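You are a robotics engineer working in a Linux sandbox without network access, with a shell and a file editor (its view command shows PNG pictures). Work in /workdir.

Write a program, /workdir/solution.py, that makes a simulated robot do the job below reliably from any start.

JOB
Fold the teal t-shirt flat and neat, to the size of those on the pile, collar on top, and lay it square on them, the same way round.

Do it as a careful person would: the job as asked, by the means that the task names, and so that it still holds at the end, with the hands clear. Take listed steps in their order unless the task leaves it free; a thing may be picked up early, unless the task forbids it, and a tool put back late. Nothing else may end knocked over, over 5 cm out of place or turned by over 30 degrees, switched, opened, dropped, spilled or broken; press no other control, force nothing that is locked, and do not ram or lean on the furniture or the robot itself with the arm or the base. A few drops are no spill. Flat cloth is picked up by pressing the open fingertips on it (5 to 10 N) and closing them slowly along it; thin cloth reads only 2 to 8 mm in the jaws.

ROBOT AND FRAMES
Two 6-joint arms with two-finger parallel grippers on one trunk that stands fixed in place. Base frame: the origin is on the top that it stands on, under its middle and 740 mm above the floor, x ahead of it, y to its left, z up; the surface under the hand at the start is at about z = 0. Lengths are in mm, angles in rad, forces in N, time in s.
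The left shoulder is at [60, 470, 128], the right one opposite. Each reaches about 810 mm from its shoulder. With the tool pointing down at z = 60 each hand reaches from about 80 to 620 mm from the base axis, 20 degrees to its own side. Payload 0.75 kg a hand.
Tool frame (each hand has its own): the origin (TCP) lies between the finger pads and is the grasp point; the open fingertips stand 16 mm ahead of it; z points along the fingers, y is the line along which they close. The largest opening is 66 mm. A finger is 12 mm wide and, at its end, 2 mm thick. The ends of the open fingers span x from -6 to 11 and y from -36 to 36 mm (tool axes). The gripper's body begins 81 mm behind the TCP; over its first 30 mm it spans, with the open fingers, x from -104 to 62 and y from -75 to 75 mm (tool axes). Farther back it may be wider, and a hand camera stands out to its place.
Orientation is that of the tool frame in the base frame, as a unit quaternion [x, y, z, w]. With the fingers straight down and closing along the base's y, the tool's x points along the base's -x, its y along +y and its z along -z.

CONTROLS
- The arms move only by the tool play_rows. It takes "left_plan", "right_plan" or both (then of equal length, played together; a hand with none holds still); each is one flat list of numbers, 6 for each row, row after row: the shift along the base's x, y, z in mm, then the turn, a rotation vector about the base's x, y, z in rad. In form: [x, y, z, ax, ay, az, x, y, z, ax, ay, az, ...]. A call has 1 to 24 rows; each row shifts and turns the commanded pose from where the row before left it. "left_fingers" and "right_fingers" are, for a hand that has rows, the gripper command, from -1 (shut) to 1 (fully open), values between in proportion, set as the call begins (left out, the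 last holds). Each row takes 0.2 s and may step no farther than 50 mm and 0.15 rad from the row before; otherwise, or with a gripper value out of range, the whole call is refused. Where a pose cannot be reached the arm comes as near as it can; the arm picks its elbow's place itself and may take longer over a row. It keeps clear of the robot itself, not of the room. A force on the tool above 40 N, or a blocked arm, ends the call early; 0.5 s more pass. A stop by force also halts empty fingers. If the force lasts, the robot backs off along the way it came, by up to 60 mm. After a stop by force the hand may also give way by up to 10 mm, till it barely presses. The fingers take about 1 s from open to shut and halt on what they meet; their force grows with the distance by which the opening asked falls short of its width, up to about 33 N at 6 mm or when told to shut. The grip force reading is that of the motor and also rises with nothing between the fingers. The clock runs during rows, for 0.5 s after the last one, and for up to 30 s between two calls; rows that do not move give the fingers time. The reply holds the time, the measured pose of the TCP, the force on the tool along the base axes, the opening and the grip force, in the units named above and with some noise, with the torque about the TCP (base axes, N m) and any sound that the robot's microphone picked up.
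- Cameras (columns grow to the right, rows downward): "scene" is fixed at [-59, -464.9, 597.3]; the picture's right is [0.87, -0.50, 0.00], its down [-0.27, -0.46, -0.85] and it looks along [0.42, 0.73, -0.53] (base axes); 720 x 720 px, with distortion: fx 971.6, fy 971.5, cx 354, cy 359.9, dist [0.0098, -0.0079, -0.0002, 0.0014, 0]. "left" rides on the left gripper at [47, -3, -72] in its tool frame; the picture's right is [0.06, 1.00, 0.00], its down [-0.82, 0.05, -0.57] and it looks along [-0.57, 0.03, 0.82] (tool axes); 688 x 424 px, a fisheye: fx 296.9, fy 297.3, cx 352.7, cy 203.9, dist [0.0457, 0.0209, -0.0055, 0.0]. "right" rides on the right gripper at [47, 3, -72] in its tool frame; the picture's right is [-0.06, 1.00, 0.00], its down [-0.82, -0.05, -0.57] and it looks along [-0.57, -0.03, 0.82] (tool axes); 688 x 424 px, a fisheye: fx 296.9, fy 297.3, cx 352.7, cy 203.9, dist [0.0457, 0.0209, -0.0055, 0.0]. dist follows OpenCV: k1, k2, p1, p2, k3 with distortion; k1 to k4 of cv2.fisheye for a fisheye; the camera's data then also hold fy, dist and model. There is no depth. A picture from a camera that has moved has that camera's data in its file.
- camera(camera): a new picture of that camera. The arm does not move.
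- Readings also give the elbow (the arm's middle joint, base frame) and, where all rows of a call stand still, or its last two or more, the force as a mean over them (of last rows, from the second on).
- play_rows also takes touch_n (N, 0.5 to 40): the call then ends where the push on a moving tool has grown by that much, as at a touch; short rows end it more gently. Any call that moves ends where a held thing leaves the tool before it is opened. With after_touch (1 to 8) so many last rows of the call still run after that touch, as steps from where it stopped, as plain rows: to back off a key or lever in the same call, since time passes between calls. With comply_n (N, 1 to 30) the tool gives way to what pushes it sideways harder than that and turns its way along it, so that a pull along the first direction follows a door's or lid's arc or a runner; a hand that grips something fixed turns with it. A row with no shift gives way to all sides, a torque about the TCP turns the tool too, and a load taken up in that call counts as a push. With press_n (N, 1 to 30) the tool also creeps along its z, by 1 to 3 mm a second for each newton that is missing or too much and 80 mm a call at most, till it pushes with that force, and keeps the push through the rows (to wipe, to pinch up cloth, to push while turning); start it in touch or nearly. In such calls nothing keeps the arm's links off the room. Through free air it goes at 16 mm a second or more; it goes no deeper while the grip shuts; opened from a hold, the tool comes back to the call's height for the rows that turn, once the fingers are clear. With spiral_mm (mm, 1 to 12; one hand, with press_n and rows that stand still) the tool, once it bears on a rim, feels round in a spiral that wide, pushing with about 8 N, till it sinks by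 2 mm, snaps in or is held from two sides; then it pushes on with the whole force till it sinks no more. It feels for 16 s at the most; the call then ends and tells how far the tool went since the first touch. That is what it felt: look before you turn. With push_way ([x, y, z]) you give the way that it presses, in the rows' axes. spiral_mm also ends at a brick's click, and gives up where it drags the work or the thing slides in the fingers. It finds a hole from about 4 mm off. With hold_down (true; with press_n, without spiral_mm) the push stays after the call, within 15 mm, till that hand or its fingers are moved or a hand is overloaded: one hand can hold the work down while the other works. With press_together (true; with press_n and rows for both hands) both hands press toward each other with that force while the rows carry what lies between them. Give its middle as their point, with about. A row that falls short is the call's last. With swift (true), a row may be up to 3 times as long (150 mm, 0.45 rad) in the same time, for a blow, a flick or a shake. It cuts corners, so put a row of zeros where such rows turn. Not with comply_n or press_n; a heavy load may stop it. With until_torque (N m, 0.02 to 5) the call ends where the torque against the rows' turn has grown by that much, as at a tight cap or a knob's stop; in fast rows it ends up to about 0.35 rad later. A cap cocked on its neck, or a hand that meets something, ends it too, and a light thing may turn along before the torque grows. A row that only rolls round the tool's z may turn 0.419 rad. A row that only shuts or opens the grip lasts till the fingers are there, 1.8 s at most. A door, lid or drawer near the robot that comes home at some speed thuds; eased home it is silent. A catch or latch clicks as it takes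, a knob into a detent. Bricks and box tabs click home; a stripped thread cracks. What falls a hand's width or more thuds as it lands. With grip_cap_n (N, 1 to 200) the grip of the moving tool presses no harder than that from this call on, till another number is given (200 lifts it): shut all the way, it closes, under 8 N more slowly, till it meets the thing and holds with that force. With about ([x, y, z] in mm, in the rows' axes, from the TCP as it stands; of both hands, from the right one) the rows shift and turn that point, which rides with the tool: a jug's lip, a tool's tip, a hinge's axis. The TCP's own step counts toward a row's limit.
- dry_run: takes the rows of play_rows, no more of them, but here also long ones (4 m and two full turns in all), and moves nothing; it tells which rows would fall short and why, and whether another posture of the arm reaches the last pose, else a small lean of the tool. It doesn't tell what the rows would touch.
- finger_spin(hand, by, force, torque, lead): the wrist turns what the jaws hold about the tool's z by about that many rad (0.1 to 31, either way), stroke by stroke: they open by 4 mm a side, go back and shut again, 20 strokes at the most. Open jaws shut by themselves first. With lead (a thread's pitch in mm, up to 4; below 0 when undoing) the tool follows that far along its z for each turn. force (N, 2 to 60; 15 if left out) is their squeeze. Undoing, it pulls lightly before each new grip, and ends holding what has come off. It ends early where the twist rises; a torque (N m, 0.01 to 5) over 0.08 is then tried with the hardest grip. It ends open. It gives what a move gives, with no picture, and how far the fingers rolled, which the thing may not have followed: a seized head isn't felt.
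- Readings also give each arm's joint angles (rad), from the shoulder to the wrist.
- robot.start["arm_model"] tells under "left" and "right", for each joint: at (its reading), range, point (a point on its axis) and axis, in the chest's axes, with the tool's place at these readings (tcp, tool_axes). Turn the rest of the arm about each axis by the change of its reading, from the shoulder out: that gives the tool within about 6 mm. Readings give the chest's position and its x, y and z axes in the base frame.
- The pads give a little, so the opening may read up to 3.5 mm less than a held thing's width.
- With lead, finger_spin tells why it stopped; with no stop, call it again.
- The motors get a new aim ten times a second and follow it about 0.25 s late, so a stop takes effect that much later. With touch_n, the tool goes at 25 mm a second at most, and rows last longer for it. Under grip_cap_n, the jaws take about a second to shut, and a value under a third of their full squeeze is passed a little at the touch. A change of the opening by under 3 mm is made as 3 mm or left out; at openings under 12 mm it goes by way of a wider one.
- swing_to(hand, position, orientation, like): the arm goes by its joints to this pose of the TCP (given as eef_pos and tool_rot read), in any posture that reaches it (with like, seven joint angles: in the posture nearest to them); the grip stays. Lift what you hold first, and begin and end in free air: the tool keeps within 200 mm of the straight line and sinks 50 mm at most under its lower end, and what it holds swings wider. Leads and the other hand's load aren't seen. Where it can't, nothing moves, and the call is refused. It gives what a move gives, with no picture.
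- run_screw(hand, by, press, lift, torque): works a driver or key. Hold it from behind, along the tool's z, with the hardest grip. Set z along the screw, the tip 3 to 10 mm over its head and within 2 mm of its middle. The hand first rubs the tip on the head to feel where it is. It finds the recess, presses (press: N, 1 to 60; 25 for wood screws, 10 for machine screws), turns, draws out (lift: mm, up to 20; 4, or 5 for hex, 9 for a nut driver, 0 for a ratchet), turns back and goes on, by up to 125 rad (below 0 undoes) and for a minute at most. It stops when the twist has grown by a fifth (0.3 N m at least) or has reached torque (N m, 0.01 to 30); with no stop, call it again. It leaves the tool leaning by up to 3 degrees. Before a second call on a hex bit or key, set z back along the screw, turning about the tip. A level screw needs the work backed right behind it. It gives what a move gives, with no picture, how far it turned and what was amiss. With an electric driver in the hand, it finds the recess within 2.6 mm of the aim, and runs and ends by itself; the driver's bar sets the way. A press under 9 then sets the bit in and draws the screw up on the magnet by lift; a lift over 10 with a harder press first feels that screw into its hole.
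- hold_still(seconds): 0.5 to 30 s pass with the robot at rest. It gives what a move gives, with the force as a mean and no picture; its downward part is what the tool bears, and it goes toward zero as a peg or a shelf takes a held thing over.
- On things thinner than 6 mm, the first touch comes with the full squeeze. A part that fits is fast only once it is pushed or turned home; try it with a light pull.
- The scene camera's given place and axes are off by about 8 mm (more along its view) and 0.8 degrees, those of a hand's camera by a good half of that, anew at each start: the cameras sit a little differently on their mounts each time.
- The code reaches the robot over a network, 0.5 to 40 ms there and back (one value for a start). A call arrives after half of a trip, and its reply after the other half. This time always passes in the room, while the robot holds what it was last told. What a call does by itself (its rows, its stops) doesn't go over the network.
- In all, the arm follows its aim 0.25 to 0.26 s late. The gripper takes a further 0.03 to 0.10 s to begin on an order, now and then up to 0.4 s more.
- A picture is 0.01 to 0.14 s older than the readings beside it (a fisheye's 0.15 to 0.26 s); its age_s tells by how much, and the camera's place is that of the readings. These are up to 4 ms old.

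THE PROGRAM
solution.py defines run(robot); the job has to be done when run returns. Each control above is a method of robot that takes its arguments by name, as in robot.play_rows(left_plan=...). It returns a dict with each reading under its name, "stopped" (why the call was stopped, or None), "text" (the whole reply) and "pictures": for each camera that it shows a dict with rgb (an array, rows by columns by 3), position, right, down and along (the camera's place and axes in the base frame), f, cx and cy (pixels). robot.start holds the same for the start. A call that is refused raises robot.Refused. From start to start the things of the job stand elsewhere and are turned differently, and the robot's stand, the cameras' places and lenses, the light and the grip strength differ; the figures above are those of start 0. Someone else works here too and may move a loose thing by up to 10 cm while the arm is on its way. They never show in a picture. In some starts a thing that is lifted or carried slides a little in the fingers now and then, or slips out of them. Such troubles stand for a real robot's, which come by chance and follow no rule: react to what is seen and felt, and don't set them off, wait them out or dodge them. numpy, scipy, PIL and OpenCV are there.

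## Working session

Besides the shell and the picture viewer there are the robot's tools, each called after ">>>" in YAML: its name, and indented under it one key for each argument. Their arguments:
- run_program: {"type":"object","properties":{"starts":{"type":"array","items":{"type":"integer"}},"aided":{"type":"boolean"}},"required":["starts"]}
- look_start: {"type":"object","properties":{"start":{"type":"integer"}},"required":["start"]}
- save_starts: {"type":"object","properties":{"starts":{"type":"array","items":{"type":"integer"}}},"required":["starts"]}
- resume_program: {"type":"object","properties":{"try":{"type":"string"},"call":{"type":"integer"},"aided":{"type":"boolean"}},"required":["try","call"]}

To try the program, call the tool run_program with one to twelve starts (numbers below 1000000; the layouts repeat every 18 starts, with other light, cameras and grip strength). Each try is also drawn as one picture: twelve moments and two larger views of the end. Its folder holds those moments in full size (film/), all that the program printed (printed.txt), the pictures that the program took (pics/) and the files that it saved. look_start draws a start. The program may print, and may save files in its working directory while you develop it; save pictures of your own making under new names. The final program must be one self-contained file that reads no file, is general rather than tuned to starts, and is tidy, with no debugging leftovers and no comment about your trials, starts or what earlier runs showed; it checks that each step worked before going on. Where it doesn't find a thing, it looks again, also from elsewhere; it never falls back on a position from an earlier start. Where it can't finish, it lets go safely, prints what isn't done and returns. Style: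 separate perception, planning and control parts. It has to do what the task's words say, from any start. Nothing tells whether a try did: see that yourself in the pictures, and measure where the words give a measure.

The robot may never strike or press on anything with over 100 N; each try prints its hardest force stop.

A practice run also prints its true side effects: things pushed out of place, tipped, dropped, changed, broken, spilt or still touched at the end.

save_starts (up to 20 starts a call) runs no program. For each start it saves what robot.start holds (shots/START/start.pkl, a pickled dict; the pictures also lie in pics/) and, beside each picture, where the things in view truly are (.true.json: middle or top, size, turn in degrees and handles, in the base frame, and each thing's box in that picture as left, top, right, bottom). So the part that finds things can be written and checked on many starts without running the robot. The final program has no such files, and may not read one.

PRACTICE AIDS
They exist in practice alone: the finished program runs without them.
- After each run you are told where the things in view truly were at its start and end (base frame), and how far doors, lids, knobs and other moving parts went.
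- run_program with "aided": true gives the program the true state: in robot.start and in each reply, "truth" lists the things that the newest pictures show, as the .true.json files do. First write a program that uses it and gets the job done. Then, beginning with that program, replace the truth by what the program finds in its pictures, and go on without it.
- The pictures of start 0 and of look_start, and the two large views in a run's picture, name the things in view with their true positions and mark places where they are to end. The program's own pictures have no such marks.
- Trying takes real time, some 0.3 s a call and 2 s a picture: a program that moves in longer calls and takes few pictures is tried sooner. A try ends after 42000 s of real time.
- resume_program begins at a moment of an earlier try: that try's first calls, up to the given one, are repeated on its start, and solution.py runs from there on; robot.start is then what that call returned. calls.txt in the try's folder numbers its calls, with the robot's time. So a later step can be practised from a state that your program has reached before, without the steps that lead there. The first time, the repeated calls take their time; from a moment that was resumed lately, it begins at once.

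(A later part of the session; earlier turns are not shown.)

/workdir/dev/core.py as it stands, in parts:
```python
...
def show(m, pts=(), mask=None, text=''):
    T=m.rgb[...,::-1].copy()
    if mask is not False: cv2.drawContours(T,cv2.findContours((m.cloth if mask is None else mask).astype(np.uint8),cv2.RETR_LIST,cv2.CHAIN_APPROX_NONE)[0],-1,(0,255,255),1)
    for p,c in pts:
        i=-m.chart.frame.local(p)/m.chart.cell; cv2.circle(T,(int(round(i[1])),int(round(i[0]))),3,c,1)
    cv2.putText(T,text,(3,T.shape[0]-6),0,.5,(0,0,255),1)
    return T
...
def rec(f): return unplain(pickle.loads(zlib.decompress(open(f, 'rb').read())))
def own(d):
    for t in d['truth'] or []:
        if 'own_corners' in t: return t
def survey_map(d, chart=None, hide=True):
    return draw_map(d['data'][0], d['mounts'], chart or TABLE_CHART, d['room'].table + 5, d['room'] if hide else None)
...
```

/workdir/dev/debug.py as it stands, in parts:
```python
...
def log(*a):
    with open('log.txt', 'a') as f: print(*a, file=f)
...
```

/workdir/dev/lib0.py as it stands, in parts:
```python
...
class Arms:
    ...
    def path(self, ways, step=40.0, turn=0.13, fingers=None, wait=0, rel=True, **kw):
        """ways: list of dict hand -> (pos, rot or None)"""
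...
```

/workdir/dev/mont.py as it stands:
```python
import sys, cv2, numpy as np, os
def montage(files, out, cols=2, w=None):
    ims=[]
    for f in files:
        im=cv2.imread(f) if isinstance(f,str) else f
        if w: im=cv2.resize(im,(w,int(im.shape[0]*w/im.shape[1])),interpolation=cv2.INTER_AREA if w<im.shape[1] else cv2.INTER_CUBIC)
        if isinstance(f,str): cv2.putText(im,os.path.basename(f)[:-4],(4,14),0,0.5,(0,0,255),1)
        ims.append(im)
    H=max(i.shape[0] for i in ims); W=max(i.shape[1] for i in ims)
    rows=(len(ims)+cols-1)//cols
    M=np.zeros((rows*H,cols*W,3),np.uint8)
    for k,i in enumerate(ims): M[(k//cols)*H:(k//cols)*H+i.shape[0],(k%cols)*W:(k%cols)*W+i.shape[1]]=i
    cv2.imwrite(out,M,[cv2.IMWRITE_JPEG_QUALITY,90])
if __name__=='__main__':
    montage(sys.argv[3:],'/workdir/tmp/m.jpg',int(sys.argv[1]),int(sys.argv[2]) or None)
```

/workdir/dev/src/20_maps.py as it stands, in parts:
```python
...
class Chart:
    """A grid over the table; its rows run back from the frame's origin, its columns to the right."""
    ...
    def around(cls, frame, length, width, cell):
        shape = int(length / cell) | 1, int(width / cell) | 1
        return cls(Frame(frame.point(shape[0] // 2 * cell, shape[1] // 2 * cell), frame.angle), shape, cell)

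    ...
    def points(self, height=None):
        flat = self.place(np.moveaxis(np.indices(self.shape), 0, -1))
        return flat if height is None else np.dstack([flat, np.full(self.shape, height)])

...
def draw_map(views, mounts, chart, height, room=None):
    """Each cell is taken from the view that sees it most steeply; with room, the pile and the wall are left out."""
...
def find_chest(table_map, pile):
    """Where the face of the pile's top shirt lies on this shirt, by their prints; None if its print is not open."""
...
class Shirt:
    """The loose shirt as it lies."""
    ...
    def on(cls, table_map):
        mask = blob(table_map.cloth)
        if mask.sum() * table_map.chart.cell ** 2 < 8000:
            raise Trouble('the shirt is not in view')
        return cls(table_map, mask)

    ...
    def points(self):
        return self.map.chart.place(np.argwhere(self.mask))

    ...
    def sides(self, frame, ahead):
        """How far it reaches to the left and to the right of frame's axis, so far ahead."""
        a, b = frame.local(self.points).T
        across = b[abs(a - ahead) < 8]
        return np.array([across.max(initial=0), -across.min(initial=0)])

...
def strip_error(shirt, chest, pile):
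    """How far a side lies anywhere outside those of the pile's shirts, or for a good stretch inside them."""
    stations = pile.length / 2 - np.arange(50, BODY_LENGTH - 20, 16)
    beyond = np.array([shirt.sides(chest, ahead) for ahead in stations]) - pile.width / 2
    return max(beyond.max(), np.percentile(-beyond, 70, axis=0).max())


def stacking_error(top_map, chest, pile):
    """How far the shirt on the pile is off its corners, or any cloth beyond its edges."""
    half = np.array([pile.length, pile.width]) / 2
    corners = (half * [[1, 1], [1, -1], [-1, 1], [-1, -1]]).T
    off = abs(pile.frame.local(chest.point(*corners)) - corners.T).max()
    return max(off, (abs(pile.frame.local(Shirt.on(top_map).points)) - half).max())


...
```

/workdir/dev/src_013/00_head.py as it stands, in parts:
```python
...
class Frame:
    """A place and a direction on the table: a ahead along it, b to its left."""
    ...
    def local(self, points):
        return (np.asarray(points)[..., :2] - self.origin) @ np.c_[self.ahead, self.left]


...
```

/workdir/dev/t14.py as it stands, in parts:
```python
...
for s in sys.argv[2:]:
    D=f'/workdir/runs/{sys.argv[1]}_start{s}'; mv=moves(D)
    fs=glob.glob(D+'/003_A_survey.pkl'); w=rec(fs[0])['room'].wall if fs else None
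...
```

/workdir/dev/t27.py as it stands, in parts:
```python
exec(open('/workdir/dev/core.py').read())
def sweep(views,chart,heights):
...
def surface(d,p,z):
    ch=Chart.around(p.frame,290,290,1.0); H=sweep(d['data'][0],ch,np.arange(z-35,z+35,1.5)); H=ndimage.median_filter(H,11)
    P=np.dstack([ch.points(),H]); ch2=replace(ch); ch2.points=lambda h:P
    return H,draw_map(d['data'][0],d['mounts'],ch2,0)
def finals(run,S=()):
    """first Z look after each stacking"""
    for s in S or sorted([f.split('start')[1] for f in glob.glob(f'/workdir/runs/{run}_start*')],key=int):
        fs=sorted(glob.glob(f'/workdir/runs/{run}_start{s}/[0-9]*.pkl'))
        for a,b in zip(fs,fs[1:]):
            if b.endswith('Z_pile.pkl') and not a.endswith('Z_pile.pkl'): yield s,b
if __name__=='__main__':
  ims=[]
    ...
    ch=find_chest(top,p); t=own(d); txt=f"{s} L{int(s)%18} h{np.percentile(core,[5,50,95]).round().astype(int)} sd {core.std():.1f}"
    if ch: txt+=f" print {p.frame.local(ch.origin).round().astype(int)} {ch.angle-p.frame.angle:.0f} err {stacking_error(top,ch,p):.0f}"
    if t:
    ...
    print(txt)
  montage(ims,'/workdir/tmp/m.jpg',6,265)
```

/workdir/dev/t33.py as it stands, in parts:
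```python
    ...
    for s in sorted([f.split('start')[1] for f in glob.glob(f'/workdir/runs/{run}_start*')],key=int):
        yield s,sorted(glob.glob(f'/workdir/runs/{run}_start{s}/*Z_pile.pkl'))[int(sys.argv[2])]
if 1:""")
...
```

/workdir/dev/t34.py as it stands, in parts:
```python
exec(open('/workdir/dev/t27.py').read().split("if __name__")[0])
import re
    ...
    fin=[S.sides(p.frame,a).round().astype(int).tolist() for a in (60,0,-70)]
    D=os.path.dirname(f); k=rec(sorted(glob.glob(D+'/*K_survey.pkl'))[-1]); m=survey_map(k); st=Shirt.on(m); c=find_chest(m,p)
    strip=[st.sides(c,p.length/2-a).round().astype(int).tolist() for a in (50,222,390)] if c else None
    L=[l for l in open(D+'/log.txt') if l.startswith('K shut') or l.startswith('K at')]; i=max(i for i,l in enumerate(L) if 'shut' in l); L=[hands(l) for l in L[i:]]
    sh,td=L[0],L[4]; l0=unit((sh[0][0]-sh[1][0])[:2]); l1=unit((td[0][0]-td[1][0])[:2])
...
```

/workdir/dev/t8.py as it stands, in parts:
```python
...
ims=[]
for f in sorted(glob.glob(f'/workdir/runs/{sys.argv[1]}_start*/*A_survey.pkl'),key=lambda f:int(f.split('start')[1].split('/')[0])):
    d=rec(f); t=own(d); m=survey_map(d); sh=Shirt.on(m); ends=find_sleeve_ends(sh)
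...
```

>>> run_program:
  starts: [144020,744519,846801,908886,787191,639808,309294,337807,885191,319722,361303,883937]
  aided: true

```text
start 144020: the program ran to its end; ended at 944 s after 422 calls; force stops 0; side effects: none; picture: runs/014_start144020/film.png
truly, at the start (base frame, mm): teal t-shirt middle [220.0, 99.0, 19.0], its own corners (two of the hem, then the upper outer ends) [[187.0, 108.0, -5.0], [182.0, 83.0, -5.0], [250.0, 14.0, -5.0], [113.0, 152.0, -5.0]], the middle of its top edge [223.0, 147.0, -5.0], 25% lying open; folded teal t-shirt middle [119.0, -206.0, 43.0]; folded teal t-shirt middle [125.0, -204.0, 23.0]; folded teal t-shirt middle [117.0, -201.0, 3.0]; lint roller middle [466.0, 535.0, 19.0], turned -76.0 degrees
truly, at the end (base frame, mm): teal t-shirt middle [347.0, 98.0, -2.0], its own corners (two of the hem, then the upper outer ends) [[103.0, -4.0, -4.0], [160.0, 293.0, 7.0], [480.0, 238.0, -5.0], [398.0, -87.0, -5.0]], the middle of its top edge [542.0, 54.0, -5.0], 92% lying open; folded teal t-shirt middle [119.0, -206.0, 43.0]; folded teal t-shirt middle [125.0, -204.0, 23.0]; folded teal t-shirt middle [117.0, -201.0, 3.0]; lint roller middle [466.0, 535.0, 19.0], turned -76.0 degrees; sticky notes middle [567.0, -470.0, -1.0], turned -93.0 degrees
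Not done: the shirt is not folded and on the pile.
ABJABBABABABABABBBB

start 744519: the program ran to its end; ended at 362 s after 181 calls; force stops 0; side effects: none; picture: runs/014_start744519/film.png
truly, at the start (base frame, mm): teal t-shirt middle [220.0, 106.0, 19.0], its own corners (two of the hem, then the upper outer ends) [[186.0, 105.0, -4.0], [188.0, 80.0, -4.0], [274.0, 33.0, -5.0], [102.0, 125.0, -5.0]], the middle of its top edge [209.0, 152.0, -4.0], 25% lying open; folded teal t-shirt middle [153.0, -257.0, 43.0]; folded teal t-shirt middle [159.0, -260.0, 23.0]; folded teal t-shirt middle [155.0, -252.0, 4.0]; lint roller middle [439.0, 562.0, 20.0], turned -75.0 degrees
truly, at the end (base frame, mm): teal t-shirt middle [151.0, -244.0, 52.0], its own corners (two of the hem, then the upper outer ends) [[282.0, -239.0, 46.0], [176.0, -336.0, 44.0], [185.0, -202.0, 51.0], [160.0, -295.0, 43.0]], the middle of its top edge [258.0, -285.0, 46.0], 25% lying open; folded teal t-shirt middle [149.0, -254.0, 31.0]; folded teal t-shirt middle [157.0, -259.0, 15.0]; folded teal t-shirt middle [154.0, -252.0, 1.0]; lint roller middle [439.0, 562.0, 20.0], turned -75.0 degrees; sticky notes middle [560.0, -441.0, -1.0], turned -92.0 degrees
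Done.
ABJJK

start 846801: the program ran to its end; ended at 298 s after 152 calls; force stops 0; side effects: none; picture: runs/014_start846801/film.png
truly, at the start (base frame, mm): teal t-shirt middle [335.0, 42.0, 25.0], its own corners (two of the hem, then the upper outer ends) [[303.0, 54.0, 1.0], [296.0, 30.0, 1.0], [359.0, -45.0, 1.0], [233.0, 103.0, 1.0]], the middle of its top edge [342.0, 89.0, 1.0], 25% lying open; folded teal t-shirt middle [85.0, -235.0, 49.0]; folded teal t-shirt middle [91.0, -238.0, 29.0]; folded teal t-shirt middle [87.0, -231.0, 9.0]; lint roller middle [595.0, 490.0, 25.0], turned -91.0 degrees
truly, at the end (base frame, mm): teal t-shirt middle [81.0, -230.0, 56.0], its own corners (two of the hem, then the upper outer ends) [[196.0, -223.0, 52.0], [149.0, -295.0, 49.0], [130.0, -206.0, 55.0], [126.0, -247.0, 47.0]], the middle of its top edge [188.0, -263.0, 55.0], 25% lying open; folded teal t-shirt middle [83.0, -234.0, 37.0]; folded teal t-shirt middle [89.0, -238.0, 21.0]; folded teal t-shirt middle [86.0, -231.0, 7.0]; sticky notes middle [442.0, -509.0, 5.0], turned -108.0 degrees
Done.
ABJK

start 908886: the program ran to its end; ended at 962 s after 421 calls; force stops 0; side effects: none; picture: runs/014_start908886/film.png
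truly, at the start (base frame, mm): teal t-shirt middle [327.0, 69.0, 19.0], its own corners (two of the hem, then the upper outer ends) [[304.0, 94.0, -4.0], [287.0, 75.0, -4.0], [311.0, -20.0, -5.0], [261.0, 168.0, -5.0]], the middle of its top edge [354.0, 109.0, -4.0], 25% lying open; folded teal t-shirt middle [131.0, -211.0, 43.0]; folded teal t-shirt middle [136.0, -214.0, 23.0]; folded teal t-shirt middle [132.0, -207.0, 4.0]; lint roller middle [582.0, 495.0, 20.0], turned -91.0 degrees
truly, at the end (base frame, mm): teal t-shirt middle [407.0, 67.0, 5.0], its own corners (two of the hem, then the upper outer ends) [[457.0, 320.0, -4.0], [263.0, 127.0, -2.0], [468.0, -153.0, 15.0], [323.0, 50.0, 15.0]], the middle of its top edge [405.0, -84.0, -4.0], 41% lying open; folded teal t-shirt middle [131.0, -211.0, 43.0]; folded teal t-shirt middle [136.0, -214.0, 23.0]; sticky notes middle [417.0, -502.0, -1.0], turned -108.0 degrees; lint roller middle [582.0, 495.0, 20.0], turned -91.0 degrees
Not done: the shirt is not folded and on the pile.
ABJJABABAAAAAAAAAAA

start 787191: the program ran to its end; ended at 306 s after 151 calls; force stops 0; side effects: none; picture: runs/014_start787191/film.png
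truly, at the start (base frame, mm): teal t-shirt middle [342.0, 35.0, 22.0], its own corners (two of the hem, then the upper outer ends) [[313.0, 53.0, -1.0], [302.0, 30.0, -1.0], [350.0, -55.0, -2.0], [253.0, 114.0, -2.0]], the middle of its top edge [358.0, 80.0, -1.0], 25% lying open; folded teal t-shirt middle [95.0, -226.0, 46.0]; folded teal t-shirt middle [100.0, -229.0, 26.0]; folded teal t-shirt middle [97.0, -221.0, 7.0]
truly, at the end (base frame, mm): teal t-shirt middle [94.0, -223.0, 54.0], its own corners (two of the hem, then the upper outer ends) [[199.0, -228.0, 47.0], [153.0, -310.0, 46.0], [147.0, -192.0, 59.0], [139.0, -228.0, 46.0]], the middle of its top edge [201.0, -262.0, 52.0], 25% lying open; folded teal t-shirt middle [92.0, -225.0, 35.0]; folded teal t-shirt middle [99.0, -229.0, 19.0]; folded teal t-shirt middle [96.0, -221.0, 4.0]; lint roller middle [570.0, 469.0, 23.0], turned -87.0 degrees; sticky notes middle [475.0, -536.0, 2.0], turned -104.0 degrees
Done.
ABJK

start 639808: the program ran to its end; ended at 296 s after 149 calls; force stops 0; side effects: none; picture: runs/014_start639808/film.png
truly, at the start (base frame, mm): teal t-shirt middle [266.0, 68.0, 23.0], its own corners (two of the hem, then the upper outer ends) [[236.0, 85.0, -1.0], [225.0, 62.0, -1.0], [275.0, -22.0, -1.0], [175.0, 145.0, -1.0]], the middle of its top edge [280.0, 113.0, -1.0], 25% lying open; folded teal t-shirt middle [154.0, -261.0, 47.0]; folded teal t-shirt middle [160.0, -263.0, 27.0]; folded teal t-shirt middle [154.0, -257.0, 7.0]; lint roller middle [551.0, 468.0, 24.0], turned -86.0 degrees
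truly, at the end (base frame, mm): teal t-shirt middle [148.0, -258.0, 54.0], its own corners (two of the hem, then the upper outer ends) [[248.0, -235.0, 51.0], [223.0, -310.0, 43.0], [174.0, -225.0, 58.0], [172.0, -314.0, 51.0]], the middle of its top edge [270.0, -271.0, 50.0], 26% lying open; folded teal t-shirt middle [149.0, -261.0, 35.0]; folded teal t-shirt middle [157.0, -263.0, 19.0]; folded teal t-shirt middle [153.0, -257.0, 5.0]; lint roller middle [551.0, 468.0, 24.0], turned -86.0 degrees; sticky notes middle [487.0, -540.0, 3.0], turned -103.0 degrees
Done.
ABJK

start 309294: the program ran to its end; ended at 298 s after 144 calls; force stops 0; side effects: none; picture: runs/014_start309294/film.png
truly, at the start (base frame, mm): teal t-shirt middle [312.0, 22.0, 24.0], its own corners (two of the hem, then the upper outer ends) [[281.0, 36.0, 1.0], [272.0, 12.0, 1.0], [329.0, -67.0, 1.0], [214.0, 90.0, 1.0]], the middle of its top edge [322.0, 68.0, 1.0], 25% lying open; folded teal t-shirt middle [137.0, -228.0, 49.0]; folded teal t-shirt middle [143.0, -226.0, 29.0]; folded teal t-shirt middle [135.0, -223.0, 9.0]; lint roller middle [503.0, 507.0, 25.0], turned -78.0 degrees
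truly, at the end (base frame, mm): teal t-shirt middle [130.0, -230.0, 59.0], its own corners (two of the hem, then the upper outer ends) [[208.0, -157.0, 61.0], [246.0, -253.0, 50.0], [117.0, -175.0, 56.0], [161.0, -202.0, 47.0]], the middle of its top edge [232.0, -178.0, 58.0], 25% lying open; folded teal t-shirt middle [133.0, -229.0, 38.0]; folded teal t-shirt middle [142.0, -227.0, 22.0]; folded teal t-shirt middle [134.0, -223.0, 7.0]; lint roller middle [503.0, 507.0, 25.0], turned -78.0 degrees; sticky notes middle [565.0, -501.0, 5.0], turned -95.0 degrees
Done.
ABJK

start 337807: the program ran to its end; ended at 309 s after 152 calls; force stops 0; side effects: none; picture: runs/014_start337807/film.png
truly, at the start (base frame, mm): teal t-shirt middle [338.0, 93.0, 20.0], its own corners (two of the hem, then the upper outer ends) [[315.0, 118.0, -3.0], [298.0, 100.0, -3.0], [320.0, 5.0, -4.0], [275.0, 194.0, -4.0]], the middle of its top edge [366.0, 133.0, -3.0], 25% lying open; folded teal t-shirt middle [158.0, -179.0, 44.0]; folded teal t-shirt middle [164.0, -180.0, 24.0]; folded teal t-shirt middle [157.0, -175.0, 5.0]
truly, at the end (base frame, mm): teal t-shirt middle [149.0, -175.0, 53.0], its own corners (two of the hem, then the upper outer ends) [[243.0, -126.0, 46.0], [226.0, -199.0, 48.0], [177.0, -138.0, 48.0], [202.0, -219.0, 46.0]], the middle of its top edge [268.0, -164.0, 52.0], 24% lying open; folded teal t-shirt middle [156.0, -179.0, 32.0]; folded teal t-shirt middle [163.0, -180.0, 17.0]; folded teal t-shirt middle [157.0, -175.0, 2.0]; sticky notes middle [489.0, -498.0, 0.0], turned -103.0 degrees; lint roller middle [554.0, 510.0, 21.0], turned -86.0 degrees
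Done.
ABJK

start 885191: the program ran to its end; ended at 298 s after 153 calls; force stops 0; side effects: none; picture: runs/014_start885191/film.png
truly, at the start (base frame, mm): teal t-shirt middle [225.0, 177.0, 17.0], its own corners (two of the hem, then the upper outer ends) [[192.0, 184.0, -6.0], [188.0, 159.0, -6.0], [261.0, 93.0, -7.0], [116.0, 224.0, -7.0]], the middle of its top edge [226.0, 224.0, -7.0], 25% lying open; sticky notes middle [551.0, -374.0, -3.0], turned -94.0 degrees; folded teal t-shirt middle [213.0, -156.0, 41.0]; folded teal t-shirt middle [218.0, -153.0, 21.0]; folded teal t-shirt middle [210.0, -153.0, 2.0]; lint roller middle [471.0, 633.0, 18.0], turned -77.0 degrees
truly, at the end (base frame, mm): teal t-shirt middle [200.0, -157.0, 50.0], its own corners (two of the hem, then the upper outer ends) [[256.0, -61.0, 50.0], [319.0, -167.0, 46.0], [176.0, -106.0, 48.0], [257.0, -166.0, 46.0]], the middle of its top edge [277.0, -78.0, 48.0], 26% lying open; folded teal t-shirt middle [212.0, -156.0, 31.0]; folded teal t-shirt middle [218.0, -153.0, 14.0]; folded teal t-shirt middle [210.0, -152.0, -1.0]; sticky notes middle [551.0, -374.0, -3.0], turned -94.0 degrees
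Done.
ABJK

start 319722: the program ran to its end; ended at 994 s after 438 calls; force stops 0; side effects: none; picture: runs/014_start319722/film.png
truly, at the start (base frame, mm): teal t-shirt middle [305.0, 108.0, 24.0], its own corners (two of the hem, then the upper outer ends) [[279.0, 130.0, 1.0], [264.0, 109.0, 1.0], [297.0, 17.0, 0.0], [230.0, 200.0, 0.0]], the middle of its top edge [327.0, 150.0, 1.0], 25% lying open; folded teal t-shirt middle [103.0, -166.0, 48.0]; folded teal t-shirt middle [109.0, -166.0, 28.0]; folded teal t-shirt middle [102.0, -161.0, 9.0]; lint roller middle [495.0, 583.0, 25.0], turned -81.0 degrees
truly, at the end (base frame, mm): teal t-shirt middle [347.0, 115.0, 4.0], its own corners (two of the hem, then the upper outer ends) [[92.0, 18.0, 2.0], [178.0, 303.0, 7.0], [461.0, 268.0, 1.0], [396.0, -61.0, 7.0]], the middle of its top edge [539.0, 66.0, 3.0], 92% lying open; folded teal t-shirt middle [103.0, -166.0, 48.0]; folded teal t-shirt middle [109.0, -166.0, 28.0]; folded teal t-shirt middle [102.0, -161.0, 9.0]; sticky notes middle [507.0, -427.0, 4.0], turned -98.0 degrees; lint roller middle [495.0, 583.0, 25.0], turned -81.0 degrees
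Not done: the shirt is not folded and on the pile.
ABJABJAABABABABABBB

start 361303: the program ran to its end; ended at 298 s after 151 calls; force stops 0; side effects: none; picture: runs/014_start361303/film.png
truly, at the start (base frame, mm): teal t-shirt middle [219.0, 73.0, 22.0], its own corners (two of the hem, then the upper outer ends) [[196.0, 98.0, -2.0], [179.0, 79.0, -2.0], [201.0, -16.0, -2.0], [156.0, 173.0, -2.0]], the middle of its top edge [247.0, 112.0, -2.0], 25% lying open; folded teal t-shirt middle [202.0, -238.0, 46.0]; folded teal t-shirt middle [208.0, -238.0, 26.0]; folded teal t-shirt middle [201.0, -233.0, 6.0]; lint roller middle [472.0, 559.0, 22.0], turned -78.0 degrees
truly, at the end (base frame, mm): teal t-shirt middle [197.0, -235.0, 54.0], its own corners (two of the hem, then the upper outer ends) [[286.0, -212.0, 50.0], [281.0, -253.0, 50.0], [233.0, -176.0, 51.0], [241.0, -223.0, 47.0]], the middle of its top edge [302.0, -210.0, 53.0], 25% lying open; folded teal t-shirt middle [201.0, -237.0, 34.0]; folded teal t-shirt middle [208.0, -237.0, 18.0]; folded teal t-shirt middle [201.0, -233.0, 4.0]; lint roller middle [472.0, 559.0, 22.0], turned -78.0 degrees; sticky notes middle [534.0, -449.0, 2.0], turned -95.0 degrees
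Done.
ABJK

start 883937: the program ran to its end; ended at 961 s after 428 calls; force stops 0; side effects: none; picture: runs/014_start883937/film.png
truly, at the start (base frame, mm): teal t-shirt middle [327.0, 42.0, 22.0], its own corners (two of the hem, then the upper outer ends) [[301.0, 64.0, -1.0], [286.0, 43.0, -1.0], [322.0, -48.0, -2.0], [250.0, 133.0, -2.0]], the middle of its top edge [349.0, 85.0, -1.0], 25% lying open; folded teal t-shirt middle [103.0, -193.0, 46.0]; folded teal t-shirt middle [109.0, -195.0, 26.0]; folded teal t-shirt middle [104.0, -188.0, 7.0]; lint roller middle [592.0, 510.0, 23.0], turned -89.0 degrees
truly, at the end (base frame, mm): teal t-shirt middle [267.0, 113.0, 2.0], its own corners (two of the hem, then the upper outer ends) [[88.0, -44.0, 1.0], [152.0, 239.0, -1.0], [372.0, 257.0, -2.0], [373.0, -104.0, 7.0]], the middle of its top edge [456.0, 136.0, -1.0], 84% lying open; folded teal t-shirt middle [103.0, -193.0, 46.0]; folded teal t-shirt middle [109.0, -195.0, 26.0]; folded teal t-shirt middle [104.0, -188.0, 7.0]; sticky notes middle [463.0, -492.0, 2.0], turned -106.0 degrees; lint roller middle [592.0, 510.0, 23.0], turned -89.0 degrees
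Not done: the shirt is not folded and on the pile.
ABJAAABABAABAABBBBB
```

```bash
cd /workdir/dev
cat > t35.py <<'E'
# first strips of a run
exec(open('/workdir/dev/core.py').read())
ims=[]
for D in sorted(glob.glob(f'/workdir/runs/{sys.argv[1]}_start*')):
    fs=sorted(glob.glob(D+'/*K_survey.pkl'))
    if not fs: continue
    for f in fs[:int(sys.argv[2]) if sys.argv[2:] else 1]:
        d=rec(f); m=survey_map(d); s=Shirt.on(m); p=d['room'].pile; c=find_chest(m,p); v=[l.strip()[8:] for l in open(D+'/log.txt') if l.startswith('variant')][:1]
        txt=f"{D[-6:]} {v} h{own(d)['top_z']-d['room'].table:.0f}" if own(d) else D[-6:]
        if c:
            a,b=c.local(s.points).T
            print(txt, 'len',[round(np.ptp(a[abs(b-l)<6])) if (abs(b-l)<6).any() else 0 for l in (-65,0,65)], f'err {strip_error(s,c,p):.0f}', str([s.sides(c,p.length/2-a).round().astype(int).tolist() for a in (50,130,220,300,390)]).replace(', ',','))
        else: print(txt,'no chest')
        ims.append(show(survey_map(d,Chart.around(Frame(s.points.mean(0),0.),500,330,1.25)),[],False,txt.replace("'",'')))
montage(ims,'/workdir/tmp/m.jpg',7 if len(ims)>12 else 6,230)
E
python3 t35.py 014 2
```

```text
144020 ['82 72 0'] h34 len [423, 433, 384] err 13 [[68,78],[84,76],[86,77],[83,79],[68,74]]
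309294 ['82 90 0'] h26 len [432, 428, 437] err 14 [[84,75],[90,77],[94,75],[91,75],[85,77]]
319722 ['77 72 0'] h36 len [355, 429, 429] err 24 [[70,57],[86,67],[88,66],[76,70],[65,73]]
319722 ['77 72 0'] h42 len [412, 432, 0] err 49 [[44,82],[46,114],[46,80],[40,108],[26,114]]
337807 ['77 90 1'] h28 len [426, 424, 441] err 24 [[71,64],[82,80],[87,64],[84,65],[82,67]]
361303 ['82 90 1'] h26 len [432, 428, 441] err 16 [[84,72],[88,73],[93,74],[93,73],[91,73]]
639808 ['77 72 2'] h32 len [428, 427, 439] err 22 [[75,65],[84,78],[92,68],[91,67],[90,69]]
744519 ['77 72 1'] h32 len [426, 428, 434] err 26 [[85,64],[90,72],[96,64],[98,63],[97,63]]
744519 ['77 72 1'] h32 len [427, 420, 431] err 27 [[82,62],[86,75],[95,63],[97,64],[99,63]]
787191 ['82 72 1'] h23 len [419, 424, 442] err 13 [[75,76],[85,79],[85,77],[84,75],[84,77]]
846801 ['82 90 2'] h26 len [427, 421, 427] err 15 [[68,83],[78,92],[86,81],[89,73],[93,71]]
883937 ['77 90 2'] h31 len [422, 427, 392] err 21 [[65,73],[80,87],[82,69],[83,68],[83,68]]
885191 ['82 72 2'] h27 len [431, 425, 444] err 9 [[82,73],[86,78],[91,81],[93,81],[86,81]]
908886 ['77 90 0'] h28 len [414, 429, 436] err 26 [[74,61],[83,75],[91,64],[96,64],[96,63]]
908886 ['77 90 0'] h27 len [352, 425, 438] err 27 [[83,57],[86,69],[93,64],[92,65],[91,69]]
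```

View /workdir/tmp/m.jpg

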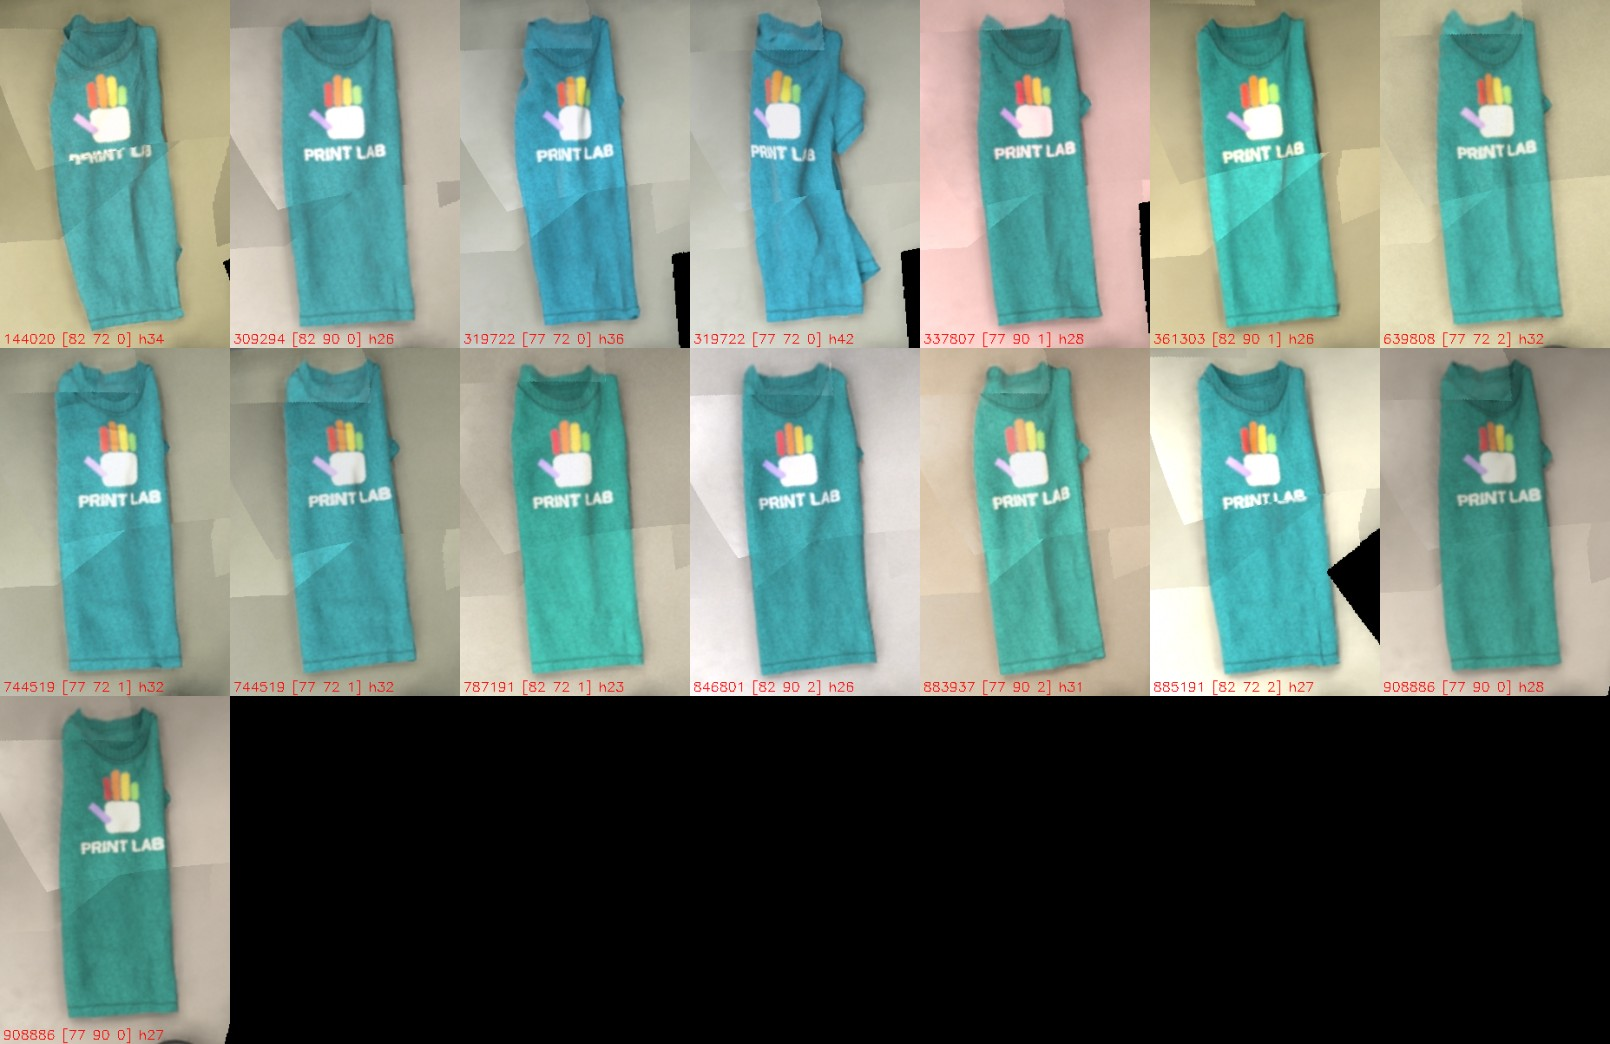

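```bash
cd /workdir/dev; cat > t36.py <<'E'
# all Z looks: picture of first and last + height maps
exec(open('/workdir/dev/t27.py').read().split("if __name__")[0])
ims=[]
for D in sorted(glob.glob(f'/workdir/runs/{sys.argv[1]}_start*')):
    fs=sorted(glob.glob(D+'/*Z_pile.pkl')); v=[l.strip()[8:] for l in open(D+'/log.txt') if l.startswith('variant')][:1]
    if not fs: continue
    q0=max(t['top_z'] for t in rec(sorted(glob.glob(D+'/*K_pile.pkl'))[0])['truth'] if 'folded' in t['name']); txt=f'{D[-6:]} L{int(D.split("start")[1])%18} {v}'.replace("'",''); name=txt
    for i,f in enumerate(fs):
        d=rec(f); p=d['room'].pile; H,m=surface(d,p,p.top+20); c=145; core=H[c-85:c+70,c-65:c+65]-p.top
        top=draw_map(d['data'][0],d['mounts'],Chart.around(p.frame,290,290,1.0),p.top+np.median(core)-7); ch=find_chest(top,p); S=Shirt.on(top)
        q=max(t['top_z'] for t in d['truth'] if 'folded' in t['name'])
        txt+=f" | h{np.percentile(core,[5,50,95]).round().astype(int)} sd {core.std():.1f} th {own(d)['top_z']-q0:.0f}/{own(d)['top_z']-q:.0f}"+(f" err {stacking_error(top,ch,p):.0f}" if ch else '')
        if i in (0,len(fs)-1):
            txt+=' '+str([S.sides(p.frame,a).round().astype(int).tolist() for a in (60,-70)]).replace(', ',',')
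            im=show(top,[],False,name); cv2.rectangle(im,(int(c-p.width/2),int(c-p.length/2)),(int(c+p.width/2),int(c+p.length/2)),(0,0,255),1); ims.append(im)
            im=cv2.applyColorMap(np.clip((H-p.top+5)*5,0,255).astype(np.uint8),cv2.COLORMAP_JET); im[~m.cloth]=255; ims.append(im)
    print(txt)
montage(ims,'/workdir/tmp/m.jpg',8,215)
E
python3 t36.py 014
```

```text
309294 L0 [82 90 0] | h[20 34 44] sd 7.0 th 34/35 err 11 [[90,89],[82,73]] | h[10 21 32] sd 6.9 th 29/32 err 13 | h[ 8 18 27] sd 5.7 th 29/33 err 18 [[87,89],[89,84]]
337807 L1 [77 90 1] | h[22 34 45] sd 7.5 th 37/37 err 9 [[89,86],[75,73]] | h[12 21 30] sd 5.7 th 35/37 err 14 | h[ 6 16 27] sd 6.4 th 31/37 err 18 [[91,82],[80,79]]
361303 L7 [82 90 1] | h[24 39 45] sd 6.5 th 35/36 err 4 [[84,92],[80,71]] | h[14 26 36] sd 7.9 th 30/33 err 12 | h[ 6 15 29] sd 7.6 th 27/33 err 15 [[87,87],[91,78]]
639808 L16 [77 72 2] | h[21 32 45] sd 8.0 th 38/38 err 12 [[92,90],[77,78]] | h[ 9 21 27] sd 5.4 th 32/37 err 15 | h[ 6 15 21] sd 4.7 th 29/36 err 20 [[90,88],[84,83]]
744519 L3 [77 72 1] | h[19 37 46] sd 8.5 th 40/41 err 11 [[99,80],[75,72]] | h[10 24 33] sd 6.5 th 31/35 err 14 | h[ 6 19 28] sd 7.4 th 28/34 err 18 [[99,92],[81,78]]
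787191 L15 [82 72 1] | h[18 34 49] sd 10.4 th 41/41 err 13 [[84,94],[79,72]] | h[ 8 25 37] sd 9.0 th 29/30 err 11 | h[ 3 15 28] sd 8.2 th 22/26 err 14 [[87,95],[83,78]]
846801 L9 [82 90 2] | h[15 30 37] sd 7.1 th 34/35 err 8 [[91,90],[82,73]] | h[ 8 19 28] sd 7.8 th 34/37 err 8 | h[ 2 13 22] sd 7.1 th 30/36 err 14 [[86,88],[85,77]]
885191 L5 [82 72 2] | h[22 34 51] sd 9.0 th 43/44 err 18 [[103,94],[84,78]] | h[14 21 33] sd 5.6 th 39/40 err 17 | h[ 6 14 26] sd 6.0 th 35/39 err 20 [[103,97],[87,87]]
```

View /workdir/tmp/m.jpg

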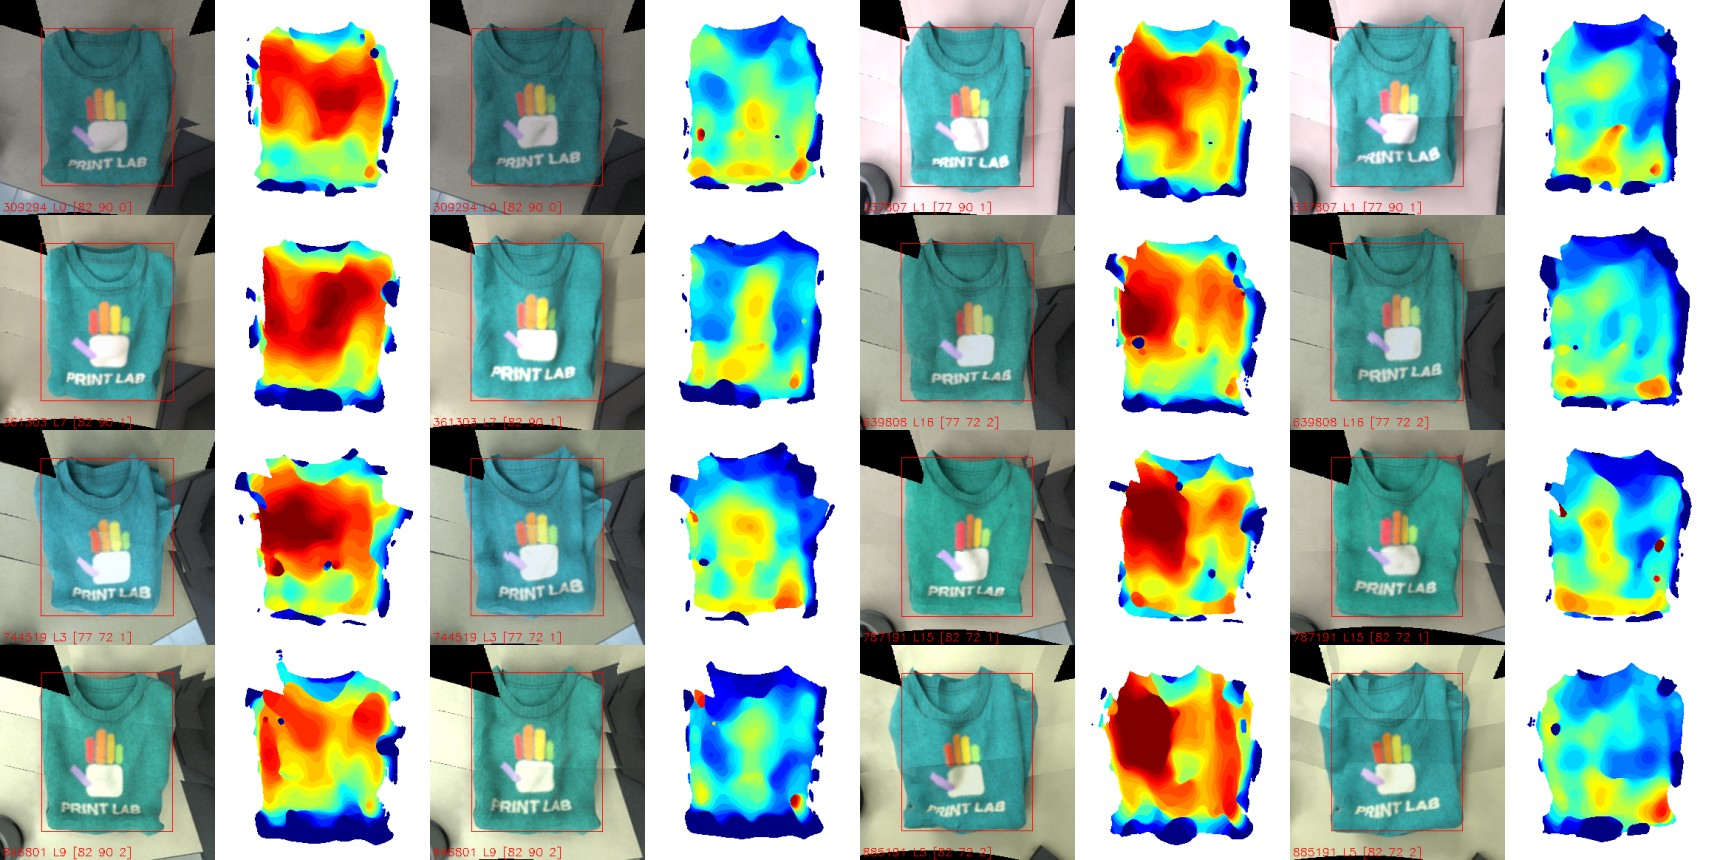

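```bash
cd /workdir/dev
cat > t37.py <<'E'
# survey sequence: t37.py RUN first count starts
exec(open('/workdir/dev/core.py').read())
ims=[]; i0,n=int(sys.argv[2]),int(sys.argv[3])
for s in sys.argv[4:]:
    D=f'/workdir/runs/{sys.argv[1]}_start{s}'; fs=sorted(glob.glob(D+'/[0-9]*.pkl')); seq=[(a,b) for a,b in zip(fs,fs[1:]+['']) if 'survey' in a][i0:i0+n]
    for f,g in seq:
        d=rec(f); k=fs.index(f); pts=[(rec(x)['data'][2].centre,c) for x,c in zip(fs[k+1:k+3],((0,0,255),(255,0,0))) if 'aim' in x]
        im=show(survey_map(d,Chart.around(Frame(np.array([330.,100]),0.),600,620,2.5)),[],False,f"{s} {os.path.basename(f)[:3]} {os.path.basename(g)[4:5] if 'aim' in g else '-'}")
        for p,c in pts: cv2.circle(im,(int(124-(p[1]-100)/2.5),int(120-(p[0]-330)/2.5)),4,c,2)
        ims.append(im)
    ims+=[ims[-1]*0]*(n-len(seq))
montage(ims,'/workdir/tmp/m.jpg',min(n,8),215)
E
python3 t37.py 014 3 8 144020 319722 883937 908886
```

```text
(no output)
```

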